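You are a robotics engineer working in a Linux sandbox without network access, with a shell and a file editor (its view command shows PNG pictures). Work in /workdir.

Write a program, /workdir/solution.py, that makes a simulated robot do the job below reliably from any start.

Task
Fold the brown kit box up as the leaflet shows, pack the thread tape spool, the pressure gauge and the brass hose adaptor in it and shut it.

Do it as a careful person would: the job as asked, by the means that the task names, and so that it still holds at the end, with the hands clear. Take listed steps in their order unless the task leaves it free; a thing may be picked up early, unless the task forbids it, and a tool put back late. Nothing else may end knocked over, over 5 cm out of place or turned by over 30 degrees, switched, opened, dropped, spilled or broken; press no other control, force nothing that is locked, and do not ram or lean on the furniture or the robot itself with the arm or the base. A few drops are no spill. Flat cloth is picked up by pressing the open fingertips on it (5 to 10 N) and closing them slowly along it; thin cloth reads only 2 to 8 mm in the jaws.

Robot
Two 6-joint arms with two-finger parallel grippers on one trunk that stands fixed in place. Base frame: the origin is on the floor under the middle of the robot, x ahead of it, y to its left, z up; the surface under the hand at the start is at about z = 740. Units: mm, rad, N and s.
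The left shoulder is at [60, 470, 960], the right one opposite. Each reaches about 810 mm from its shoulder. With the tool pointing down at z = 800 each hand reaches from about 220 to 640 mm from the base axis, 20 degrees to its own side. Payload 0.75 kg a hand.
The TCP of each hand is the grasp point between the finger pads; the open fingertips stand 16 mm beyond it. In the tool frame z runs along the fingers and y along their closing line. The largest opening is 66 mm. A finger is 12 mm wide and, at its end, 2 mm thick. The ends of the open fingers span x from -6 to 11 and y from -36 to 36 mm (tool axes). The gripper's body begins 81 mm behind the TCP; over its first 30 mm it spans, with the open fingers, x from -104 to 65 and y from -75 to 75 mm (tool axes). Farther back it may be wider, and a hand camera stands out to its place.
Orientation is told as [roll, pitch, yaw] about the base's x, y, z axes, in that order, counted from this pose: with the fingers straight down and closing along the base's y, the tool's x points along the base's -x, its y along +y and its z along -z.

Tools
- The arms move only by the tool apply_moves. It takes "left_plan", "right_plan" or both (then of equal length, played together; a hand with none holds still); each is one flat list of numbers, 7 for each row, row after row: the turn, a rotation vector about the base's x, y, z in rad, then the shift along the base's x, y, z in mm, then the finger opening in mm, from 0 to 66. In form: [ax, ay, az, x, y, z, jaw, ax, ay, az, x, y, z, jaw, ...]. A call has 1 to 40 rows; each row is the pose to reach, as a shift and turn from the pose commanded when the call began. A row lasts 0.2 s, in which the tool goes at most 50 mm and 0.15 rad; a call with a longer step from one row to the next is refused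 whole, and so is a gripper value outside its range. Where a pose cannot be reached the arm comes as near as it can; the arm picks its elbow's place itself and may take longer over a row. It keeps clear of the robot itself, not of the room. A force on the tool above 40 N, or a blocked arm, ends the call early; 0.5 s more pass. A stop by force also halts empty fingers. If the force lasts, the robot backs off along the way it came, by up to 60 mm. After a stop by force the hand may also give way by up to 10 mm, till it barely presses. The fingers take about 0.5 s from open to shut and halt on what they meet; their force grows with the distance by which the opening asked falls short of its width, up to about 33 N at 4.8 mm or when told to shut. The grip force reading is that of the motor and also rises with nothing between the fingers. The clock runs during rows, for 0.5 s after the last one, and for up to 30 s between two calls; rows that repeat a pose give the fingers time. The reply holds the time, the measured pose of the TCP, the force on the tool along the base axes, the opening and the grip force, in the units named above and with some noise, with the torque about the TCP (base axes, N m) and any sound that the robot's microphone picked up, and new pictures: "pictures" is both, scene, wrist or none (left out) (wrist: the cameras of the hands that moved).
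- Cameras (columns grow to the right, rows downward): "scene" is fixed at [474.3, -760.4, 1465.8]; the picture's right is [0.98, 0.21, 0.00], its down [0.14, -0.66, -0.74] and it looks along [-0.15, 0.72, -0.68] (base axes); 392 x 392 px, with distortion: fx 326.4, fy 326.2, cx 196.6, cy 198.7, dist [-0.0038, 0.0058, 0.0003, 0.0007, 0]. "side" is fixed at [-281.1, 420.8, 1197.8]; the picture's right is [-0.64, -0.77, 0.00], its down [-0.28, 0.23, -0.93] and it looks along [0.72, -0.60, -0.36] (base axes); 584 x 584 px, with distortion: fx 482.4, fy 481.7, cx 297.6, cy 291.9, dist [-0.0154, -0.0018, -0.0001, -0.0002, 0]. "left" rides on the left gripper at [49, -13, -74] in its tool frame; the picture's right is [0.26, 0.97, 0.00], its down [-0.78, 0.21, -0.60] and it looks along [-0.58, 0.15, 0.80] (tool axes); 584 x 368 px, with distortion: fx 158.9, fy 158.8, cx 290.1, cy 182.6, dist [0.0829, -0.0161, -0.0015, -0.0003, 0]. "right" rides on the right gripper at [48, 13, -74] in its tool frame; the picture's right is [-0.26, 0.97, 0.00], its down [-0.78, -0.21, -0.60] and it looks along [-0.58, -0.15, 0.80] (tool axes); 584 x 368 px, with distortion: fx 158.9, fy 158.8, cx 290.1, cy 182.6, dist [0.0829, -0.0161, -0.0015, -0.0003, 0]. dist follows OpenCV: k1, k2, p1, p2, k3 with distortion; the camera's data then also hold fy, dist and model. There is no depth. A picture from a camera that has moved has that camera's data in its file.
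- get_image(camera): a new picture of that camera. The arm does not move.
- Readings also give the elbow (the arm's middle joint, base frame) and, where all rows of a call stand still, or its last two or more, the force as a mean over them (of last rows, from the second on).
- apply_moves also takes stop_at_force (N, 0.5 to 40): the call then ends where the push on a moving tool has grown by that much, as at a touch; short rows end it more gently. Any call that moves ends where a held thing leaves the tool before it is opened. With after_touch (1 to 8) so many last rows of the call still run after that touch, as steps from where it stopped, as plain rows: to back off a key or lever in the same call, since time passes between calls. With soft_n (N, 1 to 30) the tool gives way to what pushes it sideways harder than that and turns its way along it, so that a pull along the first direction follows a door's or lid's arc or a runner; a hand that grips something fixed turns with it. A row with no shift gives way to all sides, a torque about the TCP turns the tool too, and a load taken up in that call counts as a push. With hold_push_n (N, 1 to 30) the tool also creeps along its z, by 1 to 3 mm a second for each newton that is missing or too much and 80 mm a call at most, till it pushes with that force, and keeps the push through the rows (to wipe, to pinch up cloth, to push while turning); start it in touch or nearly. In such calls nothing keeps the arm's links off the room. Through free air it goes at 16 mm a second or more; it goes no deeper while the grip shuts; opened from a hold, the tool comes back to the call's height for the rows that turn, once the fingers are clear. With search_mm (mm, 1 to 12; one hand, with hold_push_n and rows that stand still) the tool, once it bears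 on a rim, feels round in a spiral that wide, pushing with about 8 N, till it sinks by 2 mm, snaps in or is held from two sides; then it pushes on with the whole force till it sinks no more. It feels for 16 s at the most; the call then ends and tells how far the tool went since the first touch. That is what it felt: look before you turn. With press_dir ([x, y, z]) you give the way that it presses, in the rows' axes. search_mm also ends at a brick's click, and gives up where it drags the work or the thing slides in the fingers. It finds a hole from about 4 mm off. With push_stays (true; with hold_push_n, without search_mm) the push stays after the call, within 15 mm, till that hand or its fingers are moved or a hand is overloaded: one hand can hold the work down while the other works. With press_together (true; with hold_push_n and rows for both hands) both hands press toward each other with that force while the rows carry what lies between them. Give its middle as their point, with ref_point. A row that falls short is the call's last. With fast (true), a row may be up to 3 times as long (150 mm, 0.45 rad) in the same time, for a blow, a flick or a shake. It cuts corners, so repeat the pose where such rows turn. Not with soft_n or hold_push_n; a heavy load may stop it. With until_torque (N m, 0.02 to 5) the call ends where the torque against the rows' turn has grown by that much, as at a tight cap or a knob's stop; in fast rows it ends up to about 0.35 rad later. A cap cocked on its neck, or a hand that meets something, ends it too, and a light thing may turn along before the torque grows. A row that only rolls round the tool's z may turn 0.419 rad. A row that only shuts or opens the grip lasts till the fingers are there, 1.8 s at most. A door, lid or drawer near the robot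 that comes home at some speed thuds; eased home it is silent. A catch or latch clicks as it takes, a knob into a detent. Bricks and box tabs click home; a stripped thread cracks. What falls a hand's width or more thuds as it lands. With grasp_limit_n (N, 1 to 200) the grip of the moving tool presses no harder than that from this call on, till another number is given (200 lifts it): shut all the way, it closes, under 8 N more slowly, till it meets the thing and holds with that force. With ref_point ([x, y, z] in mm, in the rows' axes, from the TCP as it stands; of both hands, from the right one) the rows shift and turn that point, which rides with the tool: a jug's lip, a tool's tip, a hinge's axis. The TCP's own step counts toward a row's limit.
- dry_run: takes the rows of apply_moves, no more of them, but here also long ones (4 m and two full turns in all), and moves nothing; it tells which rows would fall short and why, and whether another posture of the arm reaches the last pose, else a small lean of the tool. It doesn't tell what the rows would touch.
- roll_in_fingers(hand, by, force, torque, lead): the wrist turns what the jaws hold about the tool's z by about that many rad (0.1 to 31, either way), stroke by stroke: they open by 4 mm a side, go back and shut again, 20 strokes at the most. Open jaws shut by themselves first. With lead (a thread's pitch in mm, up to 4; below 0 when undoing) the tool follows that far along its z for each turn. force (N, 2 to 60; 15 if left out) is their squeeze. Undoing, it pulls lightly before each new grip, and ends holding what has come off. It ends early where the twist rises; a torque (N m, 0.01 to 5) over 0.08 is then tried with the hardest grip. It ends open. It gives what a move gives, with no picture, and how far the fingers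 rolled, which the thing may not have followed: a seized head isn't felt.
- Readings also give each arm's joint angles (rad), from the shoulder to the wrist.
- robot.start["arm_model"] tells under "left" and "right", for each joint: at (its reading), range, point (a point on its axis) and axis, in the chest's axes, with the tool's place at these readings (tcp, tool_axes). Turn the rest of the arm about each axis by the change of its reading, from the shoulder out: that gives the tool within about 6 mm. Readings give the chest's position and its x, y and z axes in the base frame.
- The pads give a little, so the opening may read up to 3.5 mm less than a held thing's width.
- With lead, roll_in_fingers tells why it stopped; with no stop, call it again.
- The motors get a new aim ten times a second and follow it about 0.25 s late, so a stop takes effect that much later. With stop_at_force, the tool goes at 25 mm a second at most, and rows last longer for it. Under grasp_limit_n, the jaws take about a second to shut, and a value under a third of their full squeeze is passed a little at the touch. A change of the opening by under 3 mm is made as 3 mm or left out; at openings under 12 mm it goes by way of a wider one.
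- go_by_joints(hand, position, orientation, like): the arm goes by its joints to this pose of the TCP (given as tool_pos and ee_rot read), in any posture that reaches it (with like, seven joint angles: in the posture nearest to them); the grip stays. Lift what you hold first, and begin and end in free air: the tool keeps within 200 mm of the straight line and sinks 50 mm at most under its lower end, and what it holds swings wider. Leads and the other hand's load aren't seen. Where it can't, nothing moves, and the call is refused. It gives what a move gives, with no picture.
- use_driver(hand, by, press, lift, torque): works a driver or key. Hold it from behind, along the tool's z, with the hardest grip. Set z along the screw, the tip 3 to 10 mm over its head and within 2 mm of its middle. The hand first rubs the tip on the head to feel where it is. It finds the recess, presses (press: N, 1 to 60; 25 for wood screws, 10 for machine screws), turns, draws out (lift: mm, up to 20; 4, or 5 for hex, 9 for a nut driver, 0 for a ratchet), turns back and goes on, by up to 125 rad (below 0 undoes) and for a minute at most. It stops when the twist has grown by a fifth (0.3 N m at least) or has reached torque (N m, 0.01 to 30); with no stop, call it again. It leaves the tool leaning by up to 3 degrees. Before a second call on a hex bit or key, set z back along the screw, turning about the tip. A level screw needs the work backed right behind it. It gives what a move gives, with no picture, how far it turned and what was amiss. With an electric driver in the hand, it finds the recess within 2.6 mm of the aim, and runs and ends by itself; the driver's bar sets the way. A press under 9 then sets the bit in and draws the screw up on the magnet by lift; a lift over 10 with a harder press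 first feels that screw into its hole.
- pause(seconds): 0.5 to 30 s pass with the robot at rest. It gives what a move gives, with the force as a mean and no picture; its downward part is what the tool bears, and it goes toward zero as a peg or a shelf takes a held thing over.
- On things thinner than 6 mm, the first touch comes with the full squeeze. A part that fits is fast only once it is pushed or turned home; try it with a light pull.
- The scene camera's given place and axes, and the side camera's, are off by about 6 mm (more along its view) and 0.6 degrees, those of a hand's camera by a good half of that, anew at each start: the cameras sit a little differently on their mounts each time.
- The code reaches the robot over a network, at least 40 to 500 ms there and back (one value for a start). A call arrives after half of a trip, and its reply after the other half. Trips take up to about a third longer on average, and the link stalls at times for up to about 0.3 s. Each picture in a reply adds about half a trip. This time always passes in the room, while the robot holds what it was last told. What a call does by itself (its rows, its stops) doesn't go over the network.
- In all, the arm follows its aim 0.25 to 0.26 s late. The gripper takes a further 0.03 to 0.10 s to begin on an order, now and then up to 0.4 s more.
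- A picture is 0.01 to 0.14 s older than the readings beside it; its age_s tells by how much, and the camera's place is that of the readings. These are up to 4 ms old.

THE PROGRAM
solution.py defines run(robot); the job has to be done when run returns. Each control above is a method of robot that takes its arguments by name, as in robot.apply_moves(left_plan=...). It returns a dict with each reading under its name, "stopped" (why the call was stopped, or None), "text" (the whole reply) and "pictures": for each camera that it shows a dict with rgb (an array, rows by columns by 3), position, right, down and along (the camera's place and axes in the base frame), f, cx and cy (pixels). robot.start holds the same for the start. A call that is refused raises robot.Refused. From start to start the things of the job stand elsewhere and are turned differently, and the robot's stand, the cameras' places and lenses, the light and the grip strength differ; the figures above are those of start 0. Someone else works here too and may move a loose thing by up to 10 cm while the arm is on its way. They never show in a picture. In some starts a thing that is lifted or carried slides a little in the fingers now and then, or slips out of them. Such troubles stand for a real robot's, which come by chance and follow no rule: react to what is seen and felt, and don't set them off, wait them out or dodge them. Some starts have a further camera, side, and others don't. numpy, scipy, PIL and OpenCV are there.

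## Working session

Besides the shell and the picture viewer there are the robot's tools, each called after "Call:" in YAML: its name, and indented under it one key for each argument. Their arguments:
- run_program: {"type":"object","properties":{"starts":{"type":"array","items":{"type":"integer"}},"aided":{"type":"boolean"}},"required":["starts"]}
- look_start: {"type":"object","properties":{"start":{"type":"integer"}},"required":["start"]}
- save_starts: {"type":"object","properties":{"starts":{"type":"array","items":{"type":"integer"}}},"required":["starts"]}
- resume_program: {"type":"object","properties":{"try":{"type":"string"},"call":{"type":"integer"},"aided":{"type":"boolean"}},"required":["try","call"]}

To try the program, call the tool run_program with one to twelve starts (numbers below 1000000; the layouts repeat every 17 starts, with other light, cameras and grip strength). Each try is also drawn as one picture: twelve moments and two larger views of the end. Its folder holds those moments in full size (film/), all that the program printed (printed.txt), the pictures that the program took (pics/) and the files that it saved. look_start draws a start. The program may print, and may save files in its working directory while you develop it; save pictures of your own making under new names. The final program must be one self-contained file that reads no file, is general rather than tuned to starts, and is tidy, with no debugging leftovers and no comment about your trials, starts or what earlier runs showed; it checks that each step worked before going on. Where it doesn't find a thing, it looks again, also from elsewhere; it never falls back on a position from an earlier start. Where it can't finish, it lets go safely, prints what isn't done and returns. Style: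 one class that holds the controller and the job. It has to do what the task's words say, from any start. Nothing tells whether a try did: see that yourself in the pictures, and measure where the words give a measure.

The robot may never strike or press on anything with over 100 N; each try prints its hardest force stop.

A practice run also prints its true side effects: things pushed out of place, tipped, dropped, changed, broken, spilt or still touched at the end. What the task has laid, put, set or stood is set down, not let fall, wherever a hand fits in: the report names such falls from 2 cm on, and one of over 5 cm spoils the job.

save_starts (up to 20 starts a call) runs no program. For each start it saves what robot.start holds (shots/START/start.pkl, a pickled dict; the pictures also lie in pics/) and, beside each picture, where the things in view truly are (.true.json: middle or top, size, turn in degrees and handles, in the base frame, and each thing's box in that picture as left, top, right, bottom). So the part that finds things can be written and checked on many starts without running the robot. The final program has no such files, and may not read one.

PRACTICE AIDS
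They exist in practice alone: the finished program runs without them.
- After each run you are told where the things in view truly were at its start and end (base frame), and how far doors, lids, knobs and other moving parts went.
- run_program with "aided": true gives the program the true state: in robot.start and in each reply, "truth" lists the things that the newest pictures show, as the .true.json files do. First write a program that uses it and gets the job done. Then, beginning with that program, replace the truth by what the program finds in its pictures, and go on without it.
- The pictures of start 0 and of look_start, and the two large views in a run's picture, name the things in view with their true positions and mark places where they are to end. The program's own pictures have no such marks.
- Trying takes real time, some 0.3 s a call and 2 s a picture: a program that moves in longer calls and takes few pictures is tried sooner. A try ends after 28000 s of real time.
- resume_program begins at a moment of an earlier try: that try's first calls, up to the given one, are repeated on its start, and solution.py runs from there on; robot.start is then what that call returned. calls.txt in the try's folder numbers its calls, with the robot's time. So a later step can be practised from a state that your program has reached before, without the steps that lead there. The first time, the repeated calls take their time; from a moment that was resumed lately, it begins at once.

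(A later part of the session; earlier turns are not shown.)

```bash
cd /workdir; sed -n 780,1070p part_job.py
```

```text
            return self.tilt(lean) @ axes, self.at(0, -68, 21) + self.tilt(lean) @ back * max(jaw, 8) / 2, jaw, -push * Z

        back, holder = self.box()[0][:, 1], self.holder
        self.let_go(holder)
        self.move(holder, [(None, self.pose(holder)[1] + 60 * back + 25 * Z)])
        self.probe(hand, 'alone')
        self.move(hand, [astride(13, 40, 5), astride(6, 34, 4)], 3, free=False, rest=0)
        self.probe(hand, 'straight')
        self.expect('inner', 48, 8)
        self.move(hand, [astride(0, 24, 3), astride(0, 0, 2)], 3, free=False)
        self.wait(2)
        self.probe(hand, 'pinched')
        opening = self.reading[hand + '_opening']
        hopeful = (self.count('front') > 1 or opening < 14) and opening > 5
        for push in (13, 23):
            if hopeful and self.reading[hand + '_opening'] > 9.5:
                self.move(hand, [(None, self.pose(hand)[1], None, -push * Z)], free=False, rest=8)
                self.probe(hand, 'eased')
        for limit in (16, 11, 7):
            if hopeful and 'click' not in self.heard:
                self.move(hand, [(None, self.pose(hand)[1] - 3 * Z, None, -24 * Z)], free=False, rest=5, grasp_limit_n=limit)
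                self.probe(hand, 'pushed')
        self.move(hand, [(None, self.pose(hand)[1], 24, np.zeros(3)), (), ()], free=False, grasp_limit_n=200)
        self.move(hand, [(None, self.pose(hand)[1] - 6 * back, 66), (), (), (None, self.at(0, -72, 110))], 12)
        self.loosen(5, .04)

    # ---- the lid --------------------------------------------------------------------------

    def cradle(self, axes, back, lid, jaw):
        """Where the fingertips go to have one on the lid and the other behind the back wall."""
        point, out, face = self.spot('lid', (0, 162.7), {'back': back, 'lid': lid})
        return point - face * (HALF + .5) - axes[:, 1] * np.sign(axes[:, 1] @ out) * (jaw / 2 + 1)

    def lid_stances(self, toward, lean):
        """Ways to lean the tool along the box's y, with the jaws closing in that plane: axes, dislike."""
        options = [(aside, roll) for aside in range(-24, 25, 8) for roll in (0, 180)]
        return (self.box()[0] @ np.array([leaning(toward, lean, roll) @ about(1, np.radians(aside)) for aside, roll in options]),
                np.array([(aside / 18) ** 2 for aside, _ in options]))

    @staticmethod
    def lid_chain(total):
        """How the creases of back wall and lid share a turn."""
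        lid = max(total - 90, min(total * .28, 12))
        return {'back': total - lid, 'lid': lid}

    def flap_poses(self, axes, totals):
        """The tool's axes and fingertips as they pinch the flap while the lid is turned up by some angles."""
        return [(self.tilt(total) @ axes, self.spot('flap', (0, 265), self.lid_chain(total))[0]) for total in totals]

    def raise_lid(self):
        """Pinch the flap and turn the lid up by it, so far that it springs back to stand clear of the table."""
        first, last = self.folds()['back'] + self.folds()['lid'], 60 + 6 * self.count('lid')
        axes, dislike = self.lid_stances(-90, 90 - self.folds()['flap'])
        tools, tips = zip(*self.flap_poses(axes, (first, first, 30, last)))
        tips = np.array(tips) + np.eye(4)[0, :, None] * 50 * self.spot('flap', (0, 0))[1]
        hand, _, axes = self.hold_for(track(np.stack(tools, 1), tips, 28, dislike), BASE_SPOTS, 14)
        tip = self.flap_poses(axes, [first])[0][1]
        self.approach(hand, axes, tip - 50 * axes[:, 2], 28)
        poses = self.flap_poses(self.tilt(-first) @ axes, np.r_[np.linspace(first, last, 15), np.linspace(last, last * .42, 5)])
        self.move(hand, poses[:1], 10)
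        self.move(hand, [(None, None, 12), (None, None, 0), (), ()], free=False)
        self.probe(hand, 'pinched')
        self.expect('back', 22, 5)
        self.move(hand, poses[:15], 12, free=False, rest=5)
        self.probe(hand, 'lifted')
        tool, tip = poses[-1]
        self.move(hand, poses[15:] + [(None, None, 40), (), (), (None, tip - 45 * tool[:, 2])], 12)
        return self.lid_is_raised()

    def lid_is_raised(self):
        self.expect('lid', 1, 3)
        return self.inspect('back', np.arange(0, 49, 3.0), LID, unit(self.box()[0] @ [0, -.5, -1])) > 15

    def shut_lid(self):
        """Swing the back wall and the lid up, tuck the flap in behind the inner wall and press the lid home."""
        (rear, dislike), (fore, _) = self.lid_stances(-90, 42), self.lid_stances(90, 50)
        rear = track(rear, [self.at(0, y, z) for y, z in ((280, 30), (90, 150), (48, 55), (46, 32))], 30, dislike)
        fore = track(fore, [self.at(0, y, z) for y, z in ((-66, 53), (-108, 125), (-27, 59))], 8, dislike)
        hand, rear, fore, index, other = self.team_up(rear._replace(takes=LID), fore)
        front, axes = OTHER[hand], rear.axes[index, 0]
        self.approach(front, fore.axes[other, 0], self.at(0, -84, 85), 8)
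        self.move(front, [(None, self.at(0, -68, 62))])
        self.holder = front
        self.move(front, [(None, self.at(0, -65.5, 51)), (None, None, None, -14 * Z)], 4, free=False)
        self.bring_lid(hand, axes)
        self.holder = None
        self.move(front, [(None, self.at(0, -68, 55), None, np.zeros(3)), (None, self.at(0, -105, 65), 0)], 12, rest=0)
        self.tuck_flap(hand, front, axes)
        return self.lid_is_shut()

    def lid_is_shut(self):
        """Whether the lid is seen to lie flat on the box."""
        for hand in HANDS:
            self.park(hand)
        flap = min(self.folds()['flap'], 58)
        return self.recognise([{'back': back, 'lid': lid, 'flap': 85 if lid > 80 else flap} for back, lid in LID_STATES], 100, (-70, 130))

    def bring_lid(self, hand, axes):
        """Get behind the raised lid and push it on until the open fingers cradle it half shut."""
        first, stops = int(np.clip(self.folds()['back'] + self.folds()['lid'] - 8, 9, 100)), []
        for total in (*range(first, 105, 10), 110):
            face = self.spot('lid', (0, 228), self.lid_chain(total))[2]
            y = np.interp(total, (10, 40, 80, 110), (234, 224, 215, 175))
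            stops.append((axes, self.behind('lid', (0, y), self.lid_chain(total), self.finger_skin(axes)), None,
                          face * 280 / (y - 117.7 + 51 * (total < 95))))
        away = self.box()[0] @ [0, 1, .1]
        self.approach(hand, axes, stops[0][1] + 55 * away, 0)
        self.assume({'back': max(50, self.folds()['back']), 'lid': max(12, self.folds()['lid'])}, 6)
        self.move(hand, [(None, stops[0][1])] + stops, 12, free=False)
        self.probe(hand, 'up')
        self.move(hand, [(axes, self.cradle(axes, 90, lid, jaw), jaw, self.spot('lid', (0, 0), {'back': 90, 'lid': lid})[2] * force)
                         for lid, jaw, force in ((28, 20, 5), (38, 45, 6), (48, 57, 6), (58, 57, 6))]
                  + [(None, None, None, -6 * Z)], 10, free=False)
        self.probe(hand, 'cradle')
        if self.shortfall(hand)[2] > 6:
            raise RuntimeError('the lid is blocked')
        self.assume({'back': 90, 'lid': 59, 'flap': self.folds()['flap']}, 3)

    def tuck_flap(self, hand, front, axes):
        """With one hand on the lid, bend the flap in with the other and lower both until it is behind the inner wall."""
        def on_flap(back, lid, flap, off):
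            point, _, face = self.spot('flap', (0, 267.6), {'back': back, 'lid': lid, 'flap': flap})
            return point - face * (HALF + 1 + off), face

        self.move(front, [(None, self.at(0, -110, 125))], 12, pictures='wrist')
        self.loosen(2, .01)
        shots = [self.shot(front, self.reading)]
        self.fit(shots)
        self.probe(front, 'over flap', False)
        way, tool = self.box()[0][:, 1], self.pose(front, self.aim[front])[0]
        start = [self.folds()[name] for name in ('back', 'lid', 'flap')]
        self.move(front, [(None, on_flap(*start, 14)[0])], 12)
        rows = {hand: [], front: []}
        course = np.array([(*start, 0, 5), (88, 61, 80, 4, 5), (88, 65, 108, 9, 5), (88, 78, 104, 9, 8)])
        for back, lid, flap, push, press in np.concatenate([np.linspace(a, b, 7)[1:] for a, b in zip(course, course[1:])]):
            tip, face = on_flap(back, lid, flap, 0)
            rows[front].append((self.joints_for(front, tool, tip), 0, face * push))
            rows[hand].append((self.joints_for(hand, axes, self.cradle(axes, back, lid, 57)), 57, -press * Z - .6 * push * (face @ way) * way))
        self.play(rows, free=False, rest=2)
        self.probe(front, 'in')
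        tip = self.pose(front)[1]
        self.play({front: self.rows_along(front, [(None, tip - way * 5, None, np.zeros(3)), (None, tip - way * 50 + Z * 12)], 5),
                   hand: [(self.aim[hand], 57, -8 * Z)]}, free=False)
        self.probe(front, 'out')
        self.move(hand, [(axes, self.cradle(axes, 89, 84, 57), 57, -11 * Z)], 4, free=False, pictures='wrist')
        self.probe(hand, '84')
        self.move(front, [(None, self.at(0, -80, 90)), (None, self.at(0, -45, 85))], 12)
        self.move(front, [(None, self.at(0, -42, 66), None, -2 * Z), (None, self.at(0, -42, 53), None, -4 * Z)], 3, free=False, rest=2)
        self.probe(front, 'home')
        self.move(hand, [(None, None, None, np.zeros(3)), (None, self.at(0, 75, 110)), (None, self.at(0, 135, 140))], 10, free=False)
        self.move(front, [(None, None, None, np.zeros(3)), (None, self.at(0, -60, 115))], 10)
        self.assume({'back': 88, 'lid': 94}, 3)
        self.loosen(6, .04)

    # ---- the job --------------------------------------------------------------------------

    def survey(self):
        """Find the leaflet, the blank, the table's edges and the parts, and calibrate the arms on the blank."""
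        self.calibrate_mounts()
        shots = [self.shot(camera, self.robot.start) for camera in self.fixed]
        self.find_leaflet(shots)
        for hand in HANDS:
            self.park(hand)
        shots += [self.shot(camera) for camera in self.fixed]
        place, agreement = self.find_box(shots, [420, 100, 0], (180, 340, np.pi), (20, 20, np.pi / 24))
        for spot in ((400, 150), (400, -150)):
            if agreement < .4:
                shots.append(self.look_at(placed(ring(150, 0), (*spot, 0)), [], (380, 450)))
                place, agreement = self.find_box(shots, [420, 100, 0], (180, 340, np.pi), (20, 20, np.pi / 24))
        if agreement < .4:
            raise RuntimeError('the blank is not to be seen')
        self.calibrate(shots, place)
        self.find_leaflet(shots)
        known = []
        for hand in HANDS:
            for _ in range(3):
                shots.append(self.look_at(self.footprint(self.place()), known, (230, 330, 450), hands=[hand]))
            self.park(hand)
        end_for_end = np.r_[self.at(0, PANELS['flap'][3][1][1] + PANELS['inner'][3][0][1], 0)[:2], place[2] + np.pi]
        if self.calibrate(shots, min((place, end_for_end), key=lambda guess: self.calibrate(shots, guess))) > .4:
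            raise RuntimeError('the blank is not clearly to be seen')
        self.find_table(shots)
        for name in PARTS:
            if not self.spot_part(name, shots, least=1.1):
                self.seek_part(name)

    def withdraw(self):
        """Set down what is being carried, let go of the card, back both hands off and park them."""
        carrier, self.carrier, self.holder = self.carrier, None, None
        self.play({hand: self.rows_along(hand, [(*self.pose(hand), None, np.zeros(3))], 10) for hand in HANDS}, free=False)
        if carrier and self.reading[carrier + '_opening'] > 15:
            tip = self.pose(carrier)[1]
            for height in np.arange(tip[2] - 8, TABLE + 4, -8):
                self.move(carrier, [(None, np.r_[tip[:2], height])], free=False)
                if self.pose(carrier)[1][2] > height + 7:
                    break
        for hand in HANDS:
            axes, tip = self.pose(hand)
            if tip[2] < TABLE + 120:
                back = tip - axes[:, 2] * 35
                self.move(hand, [(axes, tip + 2 * Z, min(66, self.reading[hand + '_opening'] + 14)), (), (), (None, (tip + back) / 2, 66),
                                 (), (None, back), (None, back + 55 * Z + 20 * unit(tip - self.pose(OTHER[hand])[1]))],
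                          10, grasp_limit_n=200)
        for hand in HANDS:
            self.park(hand)

    def recover(self):
        """Get the hands clear and find the box and the parts again."""
        self.withdraw()
        if not self.done:
            return
        shots = [self.shot(camera) for camera in self.fixed]
        place, agreement = self.find_box(shots, self.place(), (130, 130, .65), (14, 14, .08))
        if agreement < .5 * len(shots):
            place, agreement = max((place, agreement), self.find_box(shots, [420, 50, 0], (200, 400, np.pi), (20, 20, np.pi / 24)),
                                   key=lambda found: found[1])
        if agreement > .3:
            self.believe(place)
            self.fit(shots)
        self.watch_box([self.look_at(self.footprint(self.place()), [], (290, 380))])
        for name in PARTS:
            if name not in self.packed:
                self.seek_part(name)

    def repeat(self, what, step, check, *details):
        """Do a step until it has worked; after any trouble set things straight and check how far it got."""
        if what in self.done: return  # dev
        trouble = False
        for _ in range(10):
            try:
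                if trouble:
                    self.recover()
                if trouble and check and check(*details) or step(*details):
                    self.done.append(what)
                    self.note('DONE', what)
                    self.keep(what)
                    return
                trouble = False
                self.note('AGAIN', what)
            except (RuntimeError, self.robot.Refused) as error:
                print(f'While trying to {what}: {error}.')
                trouble = True
        raise RuntimeError(f'could not {what}')

    def in_turn(self, names, ways, spots, step):
        """Fold some panels, each time the one that is easiest to get at, and see that the first ones have stayed so."""
        left = list(names)
        left = [name for name in left if f'fold the {name}' not in self.done]  # dev
        name = names[-1]  # dev
        while left:
            name = min(left, key=lambda n: self.plan_team(ways(n), self.holding(spots(n), ways(n)))[0])
            self.repeat(f'fold the {name}', step, self.stands, name)
            left.remove(name)
        for other in names:
            if other != name:
                self.repeat(f'keep the {other} up', lambda n: self.stands(n) or step(n), None, other)

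    def work(self):
        self.repeat('find the things', lambda: self.survey() or True, None)
        for name in PARTS:
            self.repeat(f'get at the {name}', self.fetch, None, name)
        self.in_turn(('side-', 'side+'), self.pushing, lambda name: OVERFOLDS[name].spots, self.overfold)
        self.in_turn([name for name in HINGES if 'ear' in name], self.turning, lambda name: EAR_SPOTS, self.fold_ear)
        self.repeat('lock the front wall', self.fold_front, self.front_is_locked)
        self.repeat('fold the flap', self.overfold, self.stands, 'flap')
        self.in_turn(('wing-', 'wing+'), self.pushing, lambda name: OVERFOLDS[name].spots, self.overfold)
        self.repeat('raise the lid', self.raise_lid, self.lid_is_raised)
        for name in PARTS:
            self.repeat(f'pack the {name}', self.pack, None, name)
        self.repeat('check the contents', self.check_contents, None)
        self.repeat('shut the lid', self.shut_lid, self.lid_is_shut)

    def run(self):
        """Do the job, get the hands clear whatever has happened, and tell how it stands."""
        try:
            self.work()
            print('The box is folded, packed and shut.')
        except RuntimeError as error:
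            print(f'The job is not finished: I {error}, nor what comes after that. Done: {", ".join(self.done) or "nothing"}.')
        for _ in range(3):
            try:
                return self.withdraw()
            except (RuntimeError, self.robot.Refused) as error:
                print(f'While getting the hands clear: {error}.')


def run(robot):
    KitBoxJob(robot).run()
```

```bash
cd /workdir; ls runs/067_start45/ runs/067_start45/pics | head -40; cat devc.py; cat final.py; cat mock.py | head -120
```

```text
runs/067_start45/:
calls.txt
film
film.png
fits.pkl
out.txt
pics
printed.txt
solution.py
state14.pkl

runs/067_start45/pics:
000_left.json
000_left.png
000_right.json
000_right.png
000_scene.json
000_scene.png
000_side.json
000_side.png
001_left.json
001_left.png
001_right.json
001_right.png
002_left.json
002_left.png
002_right.json
002_right.png
006_scene.json
006_scene.png
007_side.json
007_side.png
008_left.json
008_left.png
009_left.json
009_left.png
011_left.json
011_left.png
014_right.json
014_right.png
import os
os.environ.setdefault('OMP_NUM_THREADS','1')
import sys, pickle, time, traceback
from core import *
np.set_printoptions(precision=1,suppress=True,linewidth=220)
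TRUE={'front':'front wall','top':'wall top','inner':'inner wall','back':'back wall','lid':'lid','flap':'lid flap'}
for e,w in (('+','right'),('-','left')): TRUE.update({'side'+e:w+' side','front ear'+e:w+' front ear','back ear'+e:w+' back ear','wing'+e:w+' lid wing'})
N={'spool':'thread tape spool','gauge':'pressure gauge','adaptor':'brass hose adaptor'}
def brief(x):
    if isinstance(x,(float,np.floating)): return f'{x:.1f}'
    if isinstance(x,np.ndarray): return '('+' '.join(brief(float(v)) for v in x.ravel())+')'
    if isinstance(x,(tuple,list)): return '['+' '.join(map(brief,x))+']'
    if isinstance(x,dict): return '{'+' '.join(f'{k}:{brief(v)}' for k,v in x.items())+'}'
    return str(x)
def deg(p): return np.r_[p[:2],np.degrees(p[2])]
def packed(x):
    if 'jpg' not in x: x['jpg']=cv2.imencode('.jpg',x['rgb'],[cv2.IMWRITE_JPEG_QUALITY,97,cv2.IMWRITE_JPEG_SAMPLING_FACTOR,cv2.IMWRITE_JPEG_SAMPLING_FACTOR_444])[1]
    return {k:v for k,v in x.items() if k not in('image','rgb')}
class Tap:
    def __init__(s,robot): s.r=robot; s.n=0; s.log=[]; s.true={}; s.fresh=set(); s.start=robot.start; s.Refused=robot.Refused; s.take(robot.start)
    def take(s,o):
        if o.get('truth'): s.fresh=set()
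        for t in o.get('truth') or []: n=t['name'].replace('brown kit box ',''); s.true[n]=t; s.fresh.add(n)
        for l in o.get('text','').split('\n'):
            if s.n and any(w in l for w in ('sound','click','hear','out of reach','thud')): print(f'   [{s.n}] !',l[:200])
        if o.get('stopped'): print(f'   [{s.n}] stopped',o['stopped'],o['left_force'],o['right_force'])
    def __getattr__(s,name):
        def f(**k):
            o=getattr(s.r,name)(**k); s.n+=1; s.take(o); return o
        return f
class Dev(KitBoxJob):
    probing=False; until=None
    def __init__(s,robot,state=None):
        sys.stdout=open('out.txt','w',buffering=1); tap=Tap(robot); s.fits=[]
        if state:
            s.__dict__.update(pickle.load(open(state,'rb'))); tap.n=s.n0; tap.true={**s.true0,**tap.true}; s.robot=tap; s.reading.update(robot.start); s.fits=[]; [s.__dict__.setdefault(k,v) for k,v in dict(tries=Counter(),carrier=None,arm_gap=6,stuck=set(),packers=[]).items()]
        else: super().__init__(tap)
    def keep(s,tag=''):
        d={k:v for k,v in s.__dict__.items() if k not in('robot','fits','until','probing')}; d['reading']={k:v for k,v in s.reading.items() if k not in('pictures','truth')}
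        d['n0']=s.robot.n; d['true0']=s.robot.true; pickle.dump(d,open(f'state{s.robot.n}.pkl','wb')); print('== state',s.robot.n,tag,'t',s.reading['time_s'],'cpu',round(time.process_time()))
        if s.until and s.until(s): raise KeyboardInterrupt
    def note(s,*a): print(f'[{s.robot.n}]',*map(brief,a))
    def true_folds(s): return {k:s.robot.true[n]['now'] for k,n in TRUE.items() if n in s.robot.true}
    def true_part(s,name):
        t=s.robot.true.get(N[name]); return t and np.array([*t['centre'][:2],np.radians(t['yaw']-90)])
    def true_box(s):
        b=s.robot.true.get('brown kit box'); return b and np.array([*b['centre'][:2],np.radians(b['yaw'])])
    def shot(s,camera,reply=None):
        p=super().shot(camera,reply); p['n']=s.robot.n; return p
    def record(s,kind,shots,**k):
        rec=dict(kind=kind,n=s.robot.n,shots=[packed(x) for x in shots],state=s.state.copy(),doubt=s.doubt.copy(),looked=dict(s.looked_from),folds=s.true_folds(),fresh=set(s.robot.fresh),true={k:v for k,v in s.robot.true.items() if 'now' not in v},mount=s.mount,balance=dict(s.balance),**k)
        s.fits.append(rec); return rec
    def fit(s,shots,*a,**k):
        rec=s.record('fit',shots); n=super().fit(shots,*a,**k); rec['after']=s.state.copy(); return n
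    def spot_part(s,name,shots,*a,**k):
        s.record('part',shots,args=(name,*a),edges=s.edges); return super().spot_part(name,shots,*a,**k)
    def measure(s,shots,*a):
        s.record('measure',shots,args=a); return super().measure(shots,*a)
    def probe(s,h,tag,look=True):
        if look and s.probing: s.record('probe',[s.shot(h)],tag=tag)
        B,t=s.box(); tb=s.true_box(); own=s.folds(); tf=s.true_folds(); shown=getattr(s,'shown',{})
        f={k:(v,own[k]) for k,v in tf.items() if abs(v-shown.get(k,0))>2 or (not look and abs(v-own[k])>7)}; s.shown={**shown,**{k:v[0] for k,v in f.items()}}
        s.note(tag,h[0],'tip',(s.pose(h)[1]-t)@B,'miss',(s.pose(h)[1]-s.pose(h,s.aim[h])[1])@B,'F',np.array(s.reading[h+'_force'])@B,'jaw',s.reading[h+'_opening'],'box',deg(s.place()),'' if tb is None else deg(np.r_[(s.place()-tb)[:2],wrap((s.place()-tb)[2])]),f)
    def end(s):
        pickle.dump(s.fits,open('fits.pkl','wb')); sys.stdout.flush()
def session(robot,f=lambda d:d.run(),state=None,cls=Dev,**k):
    d=cls(robot,state); d.__dict__.update(k)
    try: f(d)
    except KeyboardInterrupt: pass
    except Exception: traceback.print_exc(file=sys.stdout)
    finally: d.end()
import ast,re,sys
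src=open('core.py').read(); lines=src.split('\n'); drop=set()
for node in ast.walk(ast.parse(src)):
    if isinstance(node,ast.Expr) and isinstance(node.value,ast.Call) and isinstance(node.value.func,ast.Attribute) and node.value.func.attr in('note','probe','keep') and getattr(node.value.func.value,'id','')=='self':
        drop|=set(range(node.lineno-1,node.end_lineno))
out='\n'.join(l for i,l in enumerate(lines) if i not in drop and not l.endswith('# dev'))
ast.parse(out); assert not re.search(r'self\.(note|probe|keep|true_)',out)
open(sys.argv[1],'w').write(out); print(len(out.split('\n')),'lines')
from core import *
import tools,time,sys,traceback
np.set_printoptions(precision=1,suppress=True,linewidth=200)
N={'spool':'thread tape spool','gauge':'pressure gauge','adaptor':'brass hose adaptor'}
class R:
    Refused=KeyError
    def __init__(s,st): s.start=st
class Mock(KitBoxJob):
    verbose=False; rows=0; held=None
    def note(s,*a):
        a=[round(float(x),2) if isinstance(x,float) else x for x in a]
        if a[0]=='shift': s.log+=f' >{a[1][0]}({a[3][0]:.0f},{a[3][1]:.0f},{np.degrees(a[3][2]):.0f})'
        if a[0]=='team': s.last=a[1]
        if a[0]=='DONE' and a[1][:4] not in('find','keep','get '): s.log+=f' {a[1].split("the ")[1].replace("front ear","fe").replace("back ear","be")}:{s.last:.1f}'
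        if a[0]=='aside': s.log+=f' [{a[1][:2]} {a[2][0]} {a[5][0]:.0f},{a[5][1]:.0f}]'
        if a[0]=='carry': s.log+=f' c{a[1]}/{a[2]:.0f}/{a[3]:.0f}/{a[4]:.0f}'
        if a[0]=='AGAIN': s.log+=' again'
        if s.verbose: print(*a)
    def probe(s,*a): pass
    def keep(s,*a): pass
    def joints(s,h): return s.aim[h] if hasattr(s,'aim') else super().joints(h)
    def play(s,rows,rest=1,**k):
        s.rows+=max(map(len,rows.values()))+rest+2.5
        for h,own in rows.items():
            for q,j,f in own:
                if (q<Q_LOW).any() or (q>Q_HIGH).any(): traceback.print_stack(limit=4); raise RuntimeError(f'cannot reach {q}')
            s.aim[h],s.jaw[h],s.load[h]=own[-1]; s.reading[h+'_opening']=s.jaw[h]
        s.heard+='click'
    def lift(s,h,*a): KitBoxJob.lift(s,h,*a); return True
    def wait(s,t): s.rows+=5*t
    def shot(s,c,r=None): return {'camera':c}
    def fit(s,*a): return 99
    def refit_box(s,*a): return True
    def measure(s,*a): return True
    def grips(s,*a): return True
    def evidence(s,*a,**k): return 99,0
    def true_folds(s): return {}
    def find_box(s,shots,m,*a): return m,1
    def spot_part(s,n,shots,m,span,least=0): s.parts[n]=np.r_[m[:2],s.parts[n][2]]; return True
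    def likeliest(s,shot,states,scores): s.assume(states[0],3); return scores
    def recover(s): raise KeyboardInterrupt
    def survey(s): pass
def make(k,dy=0):
    st=tools.load(k); T=tools.truth(k); d=Mock(R(st)); d.log=''
    shots=[KitBoxJob.shot(d,c,st) for c in d.fixed]
    b=T['brown kit box']; d.state[SLOT['box']]=*b['centre'][:2],np.radians(b['yaw'])
    for h in HANDS: d.mount[h]=(np.eye(3),np.array([45,-13 if h=='left' else 13,-90.]))
    d.find_leaflet(shots); d.find_table(shots); d.clutter=d.clutter[:0]
    G=grid(np.arange(100,850,10),np.arange(-650,750,10)); G=G[d.inside_table(G)>0]
    d.edges=ConvexHull(np.r_[G,[[800,0],[650,-300],[800,500],[400,650]]+([[330,-500],[700,-500]] if k not in(3,4,6,10,11,13) else [])]).equations
    for n,m in N.items():
        c=T.get(m,{'centre':[480,-330],'yaw':0}); d.parts[n]=np.array([*c['centre'][:2],np.radians(c['yaw']-90)*(n=='gauge')])
    for h in HANDS: d.park(h)
    return d
if __name__=='__main__':
  for k in eval(sys.argv[1]):
    t=time.time(); d=make(k); d.verbose=len(sys.argv)>2
    try: d.work()
    except (KeyboardInterrupt,RuntimeError) as e: d.log+=f' FAILED {e}'
    print(k,f'{time.time()-t:.0f}s sim {d.rows/5:.0f}s',d.log,flush=True)
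```

View /workdir/runs/067_start45/film.png

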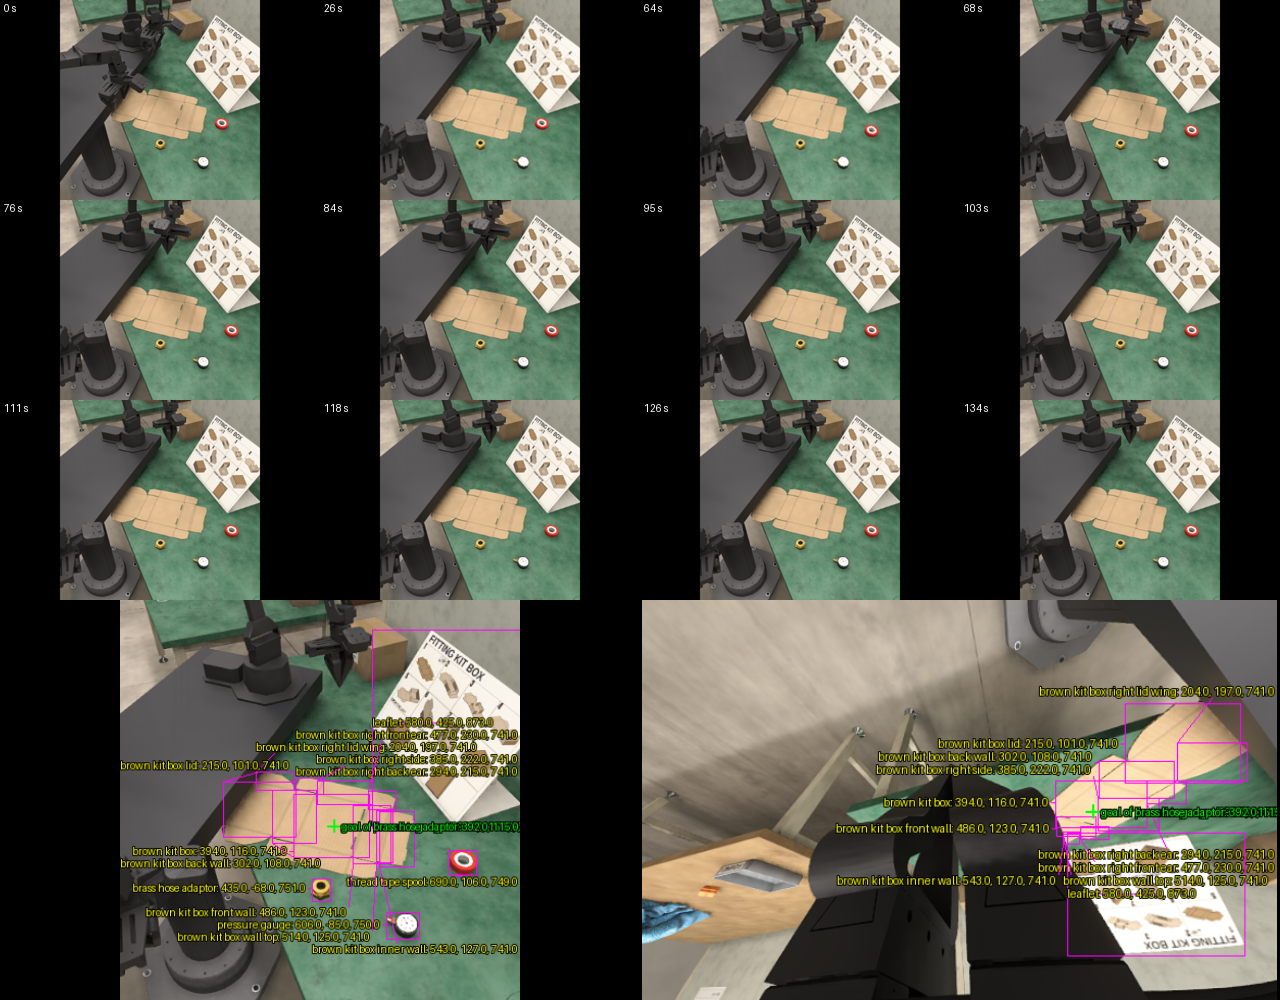

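```bash
cd /workdir; cat part_vision.py
```

```text
    # ---- the box as a model ---------------------------------------------------------------

    def box(self, state=None):
        """Axes and origin of the box frame."""
        x, y, yaw = (self.state if state is None else state)[SLOT['box']]
        return about(2, yaw), np.array([x, y, TABLE + HALF])

    def place(self):
        return self.state[SLOT['box']].copy()

    def folds(self, state=None):
        return dict(zip(HINGES, (self.state if state is None else state)[SLOT['folds']]))

    def expect(self, name, angle, spread):
        """Set what a crease is believed to stand at."""
        i = SLOT['folds'].start + HINGES.index(name)
        self.state[i] = angle
        self.doubt[i, :] = self.doubt[:, i] = 0
        self.doubt[i, i] = spread ** 2

    def assume(self, folds, spread):
        for name, angle in folds.items():
            self.expect(name, angle, spread)

    def loosen(self, shift, swing):
        """The box has been touched and may have slid."""
        self.doubt[SLOT['box'], SLOT['box']] += np.diag([shift, shift, swing]) ** 2

    def frames(self, folds=None, state=None):
        """For each panel: how its flat coordinates map to the room, and its crease (point, axis)."""
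        folds = {**self.folds(state), **(folds or {})}
        out = {'base': (*self.box(state), np.zeros(3), np.zeros(3))}
        for name in HINGES:
            parent, point, way, _ = PANELS[name]
            axes, origin = out[parent][:2]
            point, axis = np.array([*point, 0.0]), np.array([way[1], -way[0], 0.0])
            fold = turn(axis * np.radians(folds[name]))
            out[name] = (axes @ fold, origin + axes @ (point - fold @ point), origin + axes @ point, axes @ axis)
        return out

    @staticmethod
    def rim(frames, pitch=3.5):
        """Points along the panels' outlines, with outward and face normals and the panel's number."""
        points, outward, faces, owner = [], [], [], []
        for i, name in enumerate(NAMES):
            axes, origin = frames[name][:2]
            corners = np.array([(*c, 0) for c in PANELS[name][3]], float)
            for a, b in zip(corners, np.roll(corners, -1, 0)):
                length = np.linalg.norm(b - a)
                count = max(1, int((length - 3) / pitch))
                along = 2 + (length - 4) * (np.arange(count) + .5) / count
                points.append((a + along[:, None] * (b - a) / length) @ axes.T + origin)
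                outward.append(np.tile(axes @ np.cross(b - a, Z) / length, (count, 1)))
                faces.append(np.tile(axes[:, 2], (count, 1)))
                owner.append(np.full(count, i))
        return tuple(np.concatenate(v) for v in (points, outward, faces, owner))

    @staticmethod
    def hits(frames, eye, points):
        """Per panel, at what share of the way from the eye to each point the ray meets it."""
        out = np.full((len(NAMES), len(points)), np.inf)
        for i, name in enumerate(NAMES):
            axes, origin = frames[name][:2]
            start, ray = (eye - origin) @ axes, (points - eye) @ axes
            share = -start[2] / np.where(abs(ray[:, 2]) < 1e-9, 1e-9, ray[:, 2])
            spot = start[:2] + ray[:, :2] * share[:, None]
            corners = np.array(PANELS[name][3], float)
            normals = (np.roll(corners, -1, 0) - corners)[:, ::-1] * [1, -1]
            inside = (spot @ normals.T < (corners * normals).sum(1)).all(1) & (share > 0)
            out[i, inside] = share[inside]
        return out

    # ---- seeing ---------------------------------------------------------------------------

    def shot(self, camera, reply=None):
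        """A picture, with the joints that it was taken at."""
        reply = reply or self.robot.get_image(camera=camera)
        picture = dict(reply['pictures'][camera], camera=camera)
        red, green, blue = np.moveaxis(picture['rgb'].astype(np.float32), -1, 0)
        mat = (green > red * 1.2) & (green > blue) & (green > 50)
        if mat.mean() > (.3 if camera in self.balance else .01):
            self.balance[camera] = MAT / np.median(picture['rgb'][mat], 0)
        gain = self.balance.get(camera, np.ones(3))
        picture['image'] = np.minimum(picture['rgb'] * gain, 250 * gain.min()).astype(np.float32)
        u, _, v = np.linalg.svd(np.array([picture['right'], picture['down'], picture['along']]).T)
        picture['axes'], picture['eye'] = u @ v, np.array(picture['position'], float)
        picture['q'] = {h: self.joints(h) for h in HANDS}
        picture['jaws'] = {h: self.reading[h + '_opening'] for h in HANDS}
        return picture

    def view(self, shot, state=None):
        """The shot with its camera's place as now estimated."""
        state, camera = self.state if state is None else state, shot['camera']
        if camera in HANDS:
            axes, tip = self.pose(camera, shot['q'][camera], state)
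            return dict(shot, axes=axes @ self.mount[camera][0], eye=tip + axes @ self.mount[camera][1])
        error = state[SLOT[camera]]
        return dict(shot, axes=turn(error[3:]) @ shot['axes'], eye=shot['eye'] + error[:3])

    def calibrate_mounts(self):
        """Find where each hand camera sits from the outline of its own fingers."""
        shots = {h: [self.shot(h, self.robot.start)] for h in HANDS}
        for jaw in (40, 15):
            self.play({h: [(self.aim[h], jaw, self.load[h])] for h in HANDS}, rest=3, free=False, pictures='wrist')
            for hand in HANDS:
                shots[hand].append(self.shot(hand, self.reading))
        for hand in HANDS:
            axes, tcp = self.read_pose(hand)
            told = axes.T @ shots[hand][-1]['axes'], (shots[hand][-1]['eye'] - tcp) @ axes - TIP
            self.mount[hand] = self.fit_mount(shots[hand], *told)

    def fit_mount(self, shots, axes, eye):
        def moved(shot, x):
            return dict(shot, axes=turn(x[:3]) @ axes, eye=eye + x[3:])

        def misses(x):
            return np.concatenate([((project(moved(s, x), p) - m) * n).sum(1) for s, p, m, n in found])

        x, steps = np.zeros(6), np.diag([1e-4] * 3 + [1e-2] * 3)
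        prior = np.diag([.004] * 3 + [3.5] * 3) ** 2
        for reach in (22, 14, 8, 4, 2):
            found = [(s, *self.finger_edges(moved(s, x), reach)) for s in shots]
            for _ in range(4):
                miss = misses(x)
                J = np.array([(misses(x + step) - miss) / step.sum() for step in steps]).T
                sigma = max(.4, reach / 5)
                weight = 1 / (sigma ** 2 + miss ** 2) / 3
                x = x - np.linalg.solve(J.T @ (J * weight[:, None]) + np.linalg.inv(prior),
                                        J.T @ (weight * miss) + np.linalg.solve(prior, x))
        return turn(x[:3]) @ axes, eye + x[3:]

    @staticmethod
    def finger_edges(view, reach):
        a, b, a_up, b_up = np.array([[9.2, .5, 16.2], [-.6, .1, 15.2], [15, 14.5, -14], [-11.3, 3, -14]]) - TIP
        lines = [(p, q, t) for p, q, ts in ((a, b, np.linspace(.2, .8, 6)), (a, a_up, np.linspace(.08, 1, 14)),
                                            (b, b_up, np.linspace(.08, 1, 14))) for t in ts]
        pad, flip = Y * view['jaws'][view['camera']] / 2, np.array([1, -1, 1])
        points, along, middle = (np.r_[v, v * flip] for v in (
            np.array([p + (q - p) * t + pad for p, q, t in lines]), np.array([unit(q - p) for p, q, _ in lines]),
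            np.tile((a + b + a_up + b_up) / 4 + pad, (len(lines), 1))))
        pixels = project(view, points)
        normal = unit((project(view, points + along) - pixels)[:, ::-1] * [-1, 1])
        normal *= np.sign(((pixels - project(view, middle)) * normal).sum(1))[:, None]
        offsets = np.arange(-reach - 1.5, reach + 1.51, .5)
        grey = sample(view['rgb'].mean(2).astype(np.float32), pixels[:, None] + normal[:, None] * offsets[:, None])
        slope = (grey[:, 4:] - grey[:, :-4])[:, 1:-1]
        score = slope * (grey[:, :-6] < 65)
        best = np.clip(score.argmax(1), 1, score.shape[1] - 2)
        good = score[np.arange(len(best)), best] > 20
        found = pixels + normal * (offsets[3:-3][best] + peak(slope, best) / 2)[:, None]
        return points[good], found[good], normal[good]

    def outline(self, view, frames, pitch=3.5):
        """The model's edges that a view shows: points, the way out across them, their panel, and if no card lies behind."""
        points, outward, faces, owner = self.rim(frames, pitch)
        sight = view['eye'] - points
        points = points + faces * (np.sign((sight * faces).sum(1)) * HALF * ((sight * outward).sum(1) < 0))[:, None]
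        along = np.cross(outward, faces)
        across = unit(np.cross(along, sight))
        across *= np.sign((across * outward).sum(1))[:, None]
        beyond = np.min([self.hits(frames, view['eye'], points + across * d) for d in (2.5, 5)], 0)
        clear = np.array([abs((points - frames[name][1]) @ frames[name][0][:, 2]) > 6 for name in NAMES])
        keep = (np.isinf(beyond) | (beyond > 1) & clear).all(0)
        pixels = project(view, points)
        normal = unit((project(view, points + along) - pixels)[:, ::-1] * [-1, 1])
        normal *= np.sign(((project(view, points + across) - pixels) * normal).sum(1))[:, None]
        return tuple(v[keep] for v in (points, across, pixels, normal, owner, np.isinf(beyond).all(0)))

    def card_edges(self, view, frames, reach):
        """Model points on the box's silhouette and where the picture shows card meeting the mat near them."""
        points, _, pixels, normal, owner, free = self.outline(view, frames)
        offsets = np.arange(-reach - 3, reach + 3.01, .5)
        strip = sample(view['image'], pixels[:, None] + normal[:, None] * offsets[:, None])
        stuff, signal = colours(strip), strip[..., 0] - .6 * strip[..., 1]
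        slope = signal[:, 4:-8] - signal[:, 8:-4]
        score = slope * (stuff['card'][:, :-12] & stuff['mat'][:, 12:])
        best = np.clip(score.argmax(1), 1, score.shape[1] - 2)
        good = free & (score[np.arange(len(best)), best] > 10)
        found = pixels + normal * (offsets[6:-6][best] + peak(slope, best) / 2)[:, None]
        return points[good], found[good], normal[good], owner[good]

    def evidence(self, shots, folds=None, names=NAMES, width=3.0):
        """How many points along some panels' edges the shots bear out, and how many they contradict."""
        frames, votes = self.frames(folds), []
        for view in map(self.view, shots):
            _, _, pixels, normal, owner, free = self.outline(view, frames, 5)
            own = np.isin(owner, [NAMES.index(name) for name in names])
            for offset in (width * .6, width):
                sides = sample(view['image'], pixels[:, None] + normal[:, None] * [[-offset], [offset]])
                card, mat = (colours(sides)[k].T for k in ('card', 'mat'))
                contrast = abs(np.diff(np.log(sides.sum(2) + 20))[:, 0])
                votes.append(np.select([mat[0], ~card[0], mat[1], ~card[1], free],
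                                       [-1, 0, 1, 0, -1], np.clip(contrast * 6 - .5, -.5, 1)) * own / 2)
        votes = np.concatenate(votes)
        return votes[votes > 0].sum(), -votes[votes < 0].sum()

    def edge_equations(self, shot, state, frames, reach):
        """The misses of the model's edges in a shot (pixels) and how they change with the state."""
        view = self.view(shot, state)
        points, found, normal, owner = self.card_edges(view, frames, reach)
        pixels = project(view, points)
        pull = np.stack([((project(view, points + e * .01) - pixels) * normal).sum(1) * 100 for e in (X, Y, Z)], 1)
        J = np.zeros((len(points), len(state)))
        for key in (shot['camera'], shot['camera'] + ' here'):
            for i in range(len(state))[SLOT.get(key, slice(0))]:
                nudged = self.view(shot, state + np.eye(len(state))[i] * 1e-4)
                swing, shift = turn_of(nudged['axes'] @ view['axes'].T), nudged['eye'] - view['eye']
                J[:, i] = -(pull * (shift + np.cross(swing, points - view['eye']))).sum(1) * 1e4
        J[:, SLOT['box']] = np.c_[pull[:, :2], np.cross(points - frames['base'][1], pull)[:, 2]]
        for i, name in enumerate(NAMES):
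            own = owner == i
            while name != 'base':
                point, axis = frames[name][2:]
                J[own, SLOT['folds'].start + HINGES.index(name)] = np.radians(
                    np.cross(points[own] - point, pull[own]) @ axis)
                name = PANELS[name][0]
        return ((pixels - found) * normal).sum(1), J

    def fit(self, shots, reaches=(14, 8, 4, 2.5, 2)):
        """Update the whole estimate from shots of one moment; gives the number of edge points that agree."""
        for shot in shots:
            hand = shot['camera']
            if hand in HANDS:
                q, here = shot['q'][hand], SLOT[hand + ' here']
                keep = np.exp(-np.linalg.norm((q - self.looked_from.get(hand, q)) * [2, 2, 2, 1, 1, 1]) / 1.2)
                self.state[here] *= keep
                self.doubt[here, :] *= keep
                self.doubt[:, here] *= keep
                self.doubt[here, here] += np.diag(SPREAD[here] ** 2 * (1.02 - keep ** 2))
                self.looked_from[hand] = q
        prior, state = np.linalg.inv(self.doubt), self.state.copy()
        for reach in reaches:
            frames = self.frames(state=state)
            miss, J = (np.concatenate(v) for v in zip(*[
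                self.edge_equations(s, state, frames, reach if s['camera'] in HANDS else max(2, reach / 2.5))
                for s in shots]))
            change = np.zeros(len(state))
            for _ in range(5):
                weight = 1 / (max(.4, reach / 5) ** 2 + (miss + J @ change) ** 2) / 6
                total = J.T @ (J * weight[:, None]) + prior
                change = -np.linalg.solve(total, J.T @ (weight * miss) + prior @ (state - self.state))
            state += change
        agree = int((abs(miss + J @ change) < 1).sum())
        if agree >= 30:
            self.state, self.doubt = state, np.linalg.inv(total)
        return agree

    def measure(self, shots, name, angles, along=()):
        """Take a crease to stand at the angle that the edges of its panel, and of some along with it, bear out best.

        Gives False, and changes nothing, where the shots leave the angle open.
        """
        def score(angle):
            return np.subtract(*self.evidence(shots, {name: angle}, (name, *along)))

        scores = np.array([score(a) - abs(a - self.folds()[name]) / 30 for a in angles])
        best = angles[scores.argmax()]
        margin = scores.max() - scores[abs(angles - best) > 13].max(initial=0)
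        self.note('measure', name, best, scores.max(), margin, self.true_folds().get(name))
        if margin < 2.5:
            return False
        near = best + np.arange(-6, 6.1)
        weights = np.exp([score(a) - scores.max() for a in near])
        self.expect(name, near @ weights / weights.sum(), 2)
        self.fit(shots, (3, 2))
        return True

    @staticmethod
    def layer(view, plus, minus=None):
        """A picture that is 1 on one stuff, -1 on another and 0 elsewhere."""
        stuff = colours(view['image'])
        return cv2.blur(stuff[plus].astype(np.float32) - stuff.get(minus, 0), (2, 2) if view['camera'] in HANDS else (1, 1))

    def covers(self, shot, states):
        """For each of some states of the creases, by how many pixels the card outweighs the mat within the box's silhouette."""
        view, out = self.view(shot), []
        stuff = colours(view['image'])
        for folds in states:
            points, _, _, owner = self.rim(self.frames(folds), 8)
            pixels, mask = project(view, points), np.zeros(stuff['mat'].shape, np.uint8)
            for i in set(owner[pixels[:, 0] > -999]):
                cv2.fillPoly(mask, [(pixels[(owner == i) & (pixels[:, 0] > -999)] * 8).astype(np.int32)], 1, shift=3)
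            out.append(int(stuff['card'][mask > 0].sum()) - int(stuff['mat'][mask > 0].sum()))
        return np.array(out)

    def likeliest(self, shot, states, scores):
        """Add to the scores of some states of the creases what a shot says, and assume the best; gives the new scores."""
        for _ in range(2):
            state, doubt = self.state.copy(), self.doubt.copy()
            self.fit([shot], (10, 5, 2.5))
            total = scores + self.covers(shot, states)
            self.state, self.doubt = state, doubt
            self.assume(states[total.argmax()], 4)
        return total - total[0]

    def find_box(self, shots, middle, span, step):
        """Search for the box, folded as it is believed to be, by its silhouette; gives its place and how well that agrees."""
        axes, origin = self.box()
        shapes = []
        for view in map(self.view, shots):
            points, across, _, _, _, free = self.outline(view, self.frames(), 16)
            sight = points - view['eye']
            level = unit(across - sight * across[:, 2:] / sight[:, 2:])
            sides = [(points + level * d - origin)[free] @ axes + HALF * Z for d in (-step[0] / 2, step[0] / 2)]
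            shapes.append((view, self.layer(view, 'card', 'mat'), *sides))

        def score(places):
            return sum(sign * sample(layer, project(view, placed(points, places))).mean(1) / 2
                       for view, layer, *sides in shapes for sign, points in zip((1, -1), sides))

        return best_place(score, middle, span, step)

    def believe(self, place):
        """Take the box to be at about a place."""
        self.state[SLOT['box']] = place
        self.doubt[SLOT['box'], :] = self.doubt[:, SLOT['box']] = 0
        self.loosen(8, .05)

    def calibrate(self, shots, place):
        """Estimate the errors of cameras and arms afresh on the blank, taken to lie at about a place.

        Gives how many of its edge points the hands' shots deny for each that they bear out.
        """
        self.state, self.doubt, self.looked_from = np.zeros(len(SPREAD)), np.diag(SPREAD ** 2), {}
        self.believe(place)
        self.fit([shot for shot in shots if shot['camera'] in self.fixed][-len(self.fixed):])
        votes = np.array([1.0, 0])
        for shot in shots:
            if shot['camera'] in HANDS:
                self.fit([shot], (30, 18, 10, 5, 2.5, 2))
                votes += self.evidence([shot])
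        self.note('tour', votes, self.place())
        return votes[1] / votes[0]

    def find_leaflet(self, shots):
        """Put the leaflet's board among the obstacles."""
        def board(across, up):
            spots = grid(across, up)
            return np.c_[spots[:, 0] * LEAFLET[0], spots[:, 1] * LEAFLET[2], spots[:, 1] * LEAFLET[1]]

        face = board(np.linspace(-.94, .94, 10), (.04, .3, .6, .9))
        around = np.r_[board((-1.1, 1.1), (.1, .3, .6, .9)), board(np.linspace(-.9, .9, 10), [0]) - 16 * Y]
        views = [(view, self.layer(view, 'white', 'mat')) for view in map(self.view, shots)]

        def score(places):
            return sum(sign * sample(layer, project(view, placed(points, places))).mean(1)
                       for view, layer in views for sign, points in ((1, face), (-.7, around)))

        place, agreement = best_place(score, [600, 100, -1.2], (250, 400, 1.1), (20, 25, .1))
        if agreement > .4:
            self.obstacles = placed(board(np.linspace(-1, 1, 22), np.linspace(0, 1, 14)), place)

    def find_table(self, shots):
        """The table's edges, as the hull of the patch of mat and card that the box lies on, and the big things on it."""
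        xs, ys = np.arange(100, 850, 5.0), np.arange(-650, 750, 5.0)
        cells = grid(xs, ys, [TABLE]).reshape(len(xs), len(ys), 3)
        seen = np.any([np.all([sample(self.layer(view, 'mat'), project(view, cells - depth * Z)) > .6 for depth in (0, SLAB)], 0)
                       for view in map(self.view, shots)], 0)
        seen = cv2.morphologyEx(seen.astype(np.uint8), cv2.MORPH_OPEN, np.ones((3, 3), np.uint8))
        rim = self.rim(self.frames())[0][:, :2]
        linked = cv2.dilate(seen, np.ones((5, 5), np.uint8))
        cv2.fillConvexPoly(linked, ((rim[ConvexHull(rim).vertices] - cells[0, 0, :2]) / 5)[:, ::-1].astype(np.int32), 1)
        labels = cv2.connectedComponents(linked)[1]
        own = labels == labels[tuple(((self.box()[1] - cells[0, 0])[:2] / 5).astype(int))]
        self.edges = ConvexHull(np.r_[cells[own & (seen > 0), :2], rim]).equations
        hidden = (cv2.morphologyEx(1 - linked, cv2.MORPH_OPEN, np.ones((11, 11), np.uint8)) > 0) & (self.inside_table(cells) > 0)
        self.clutter = cells[::4, ::4][hidden[::4, ::4]]

    def inside_table(self, points):
        """How far inside the table's edges some points lie."""
        return -(points[..., :2] @ self.edges[:, :2].T + self.edges[:, 2]).max(-1)

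    def find_part(self, name, shots, middle, span, step):
        """The place (x, y, yaw) near a middle where the shots show a part best, and how well they do (about 0 to 1)."""
        radius, height, _, marks = PARTS[name]
        tests = []
        for view in map(self.view, shots):
            ground = self.layer(view, 'mat') + self.layer(view, 'card')
            sight = unit(np.r_[middle[:2], TABLE] - view['eye'])
            side, around = unit(np.cross(sight, Z)), ring(1, 0, 16)[:, :2]
            way, flat = around @ [side, np.cross(side, sight)], around @ [side, np.cross(Z, side)]
            edge = flat * radius + Z * height * (flat @ sight > 0)[:, None]
            gap = max(1.5, 1.3 * np.linalg.norm(np.r_[middle[:2], TABLE] - view['eye']) / view['f'])
            tests += [(view, ground, edge + way * gap, .3), (view, ground, edge - way * gap, -.3)]
            tests += [(view, self.layer(view, stuff), ring(r, height), weight) for stuff, r, weight in marks]

        def score(places):
            free = self.gap(places[:, None] * [1, 1, 0], 0, balls_at(self.obstacles * [1, 1, 0], 0)) > radius
            return (sum(weight * sample(layer, project(view, placed(points, places))).mean(1) for view, layer, points, weight in tests)
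                    - 9 * ~(free & (self.inside_table(places) > 0)))

        place, agreement = best_place(score, np.r_[middle[:2], 0], (*span, 0), (step, step, 1))
        if name == 'gauge':
            stem, yaws = grid((26, 30, 34), (-2, 2), [height / 2]), np.arange(72) * np.pi / 36
            brass = sum(sample(self.layer(view, 'brass'), project(view, placed(stem, grid(place[:1], place[1:2], yaws)))).sum(1)
                        for view in map(self.view, shots))
            place[2] = np.angle((brass ** 2) @ np.exp(1j * yaws)) if brass.max() > 2 else np.nan
        return place, agreement
```

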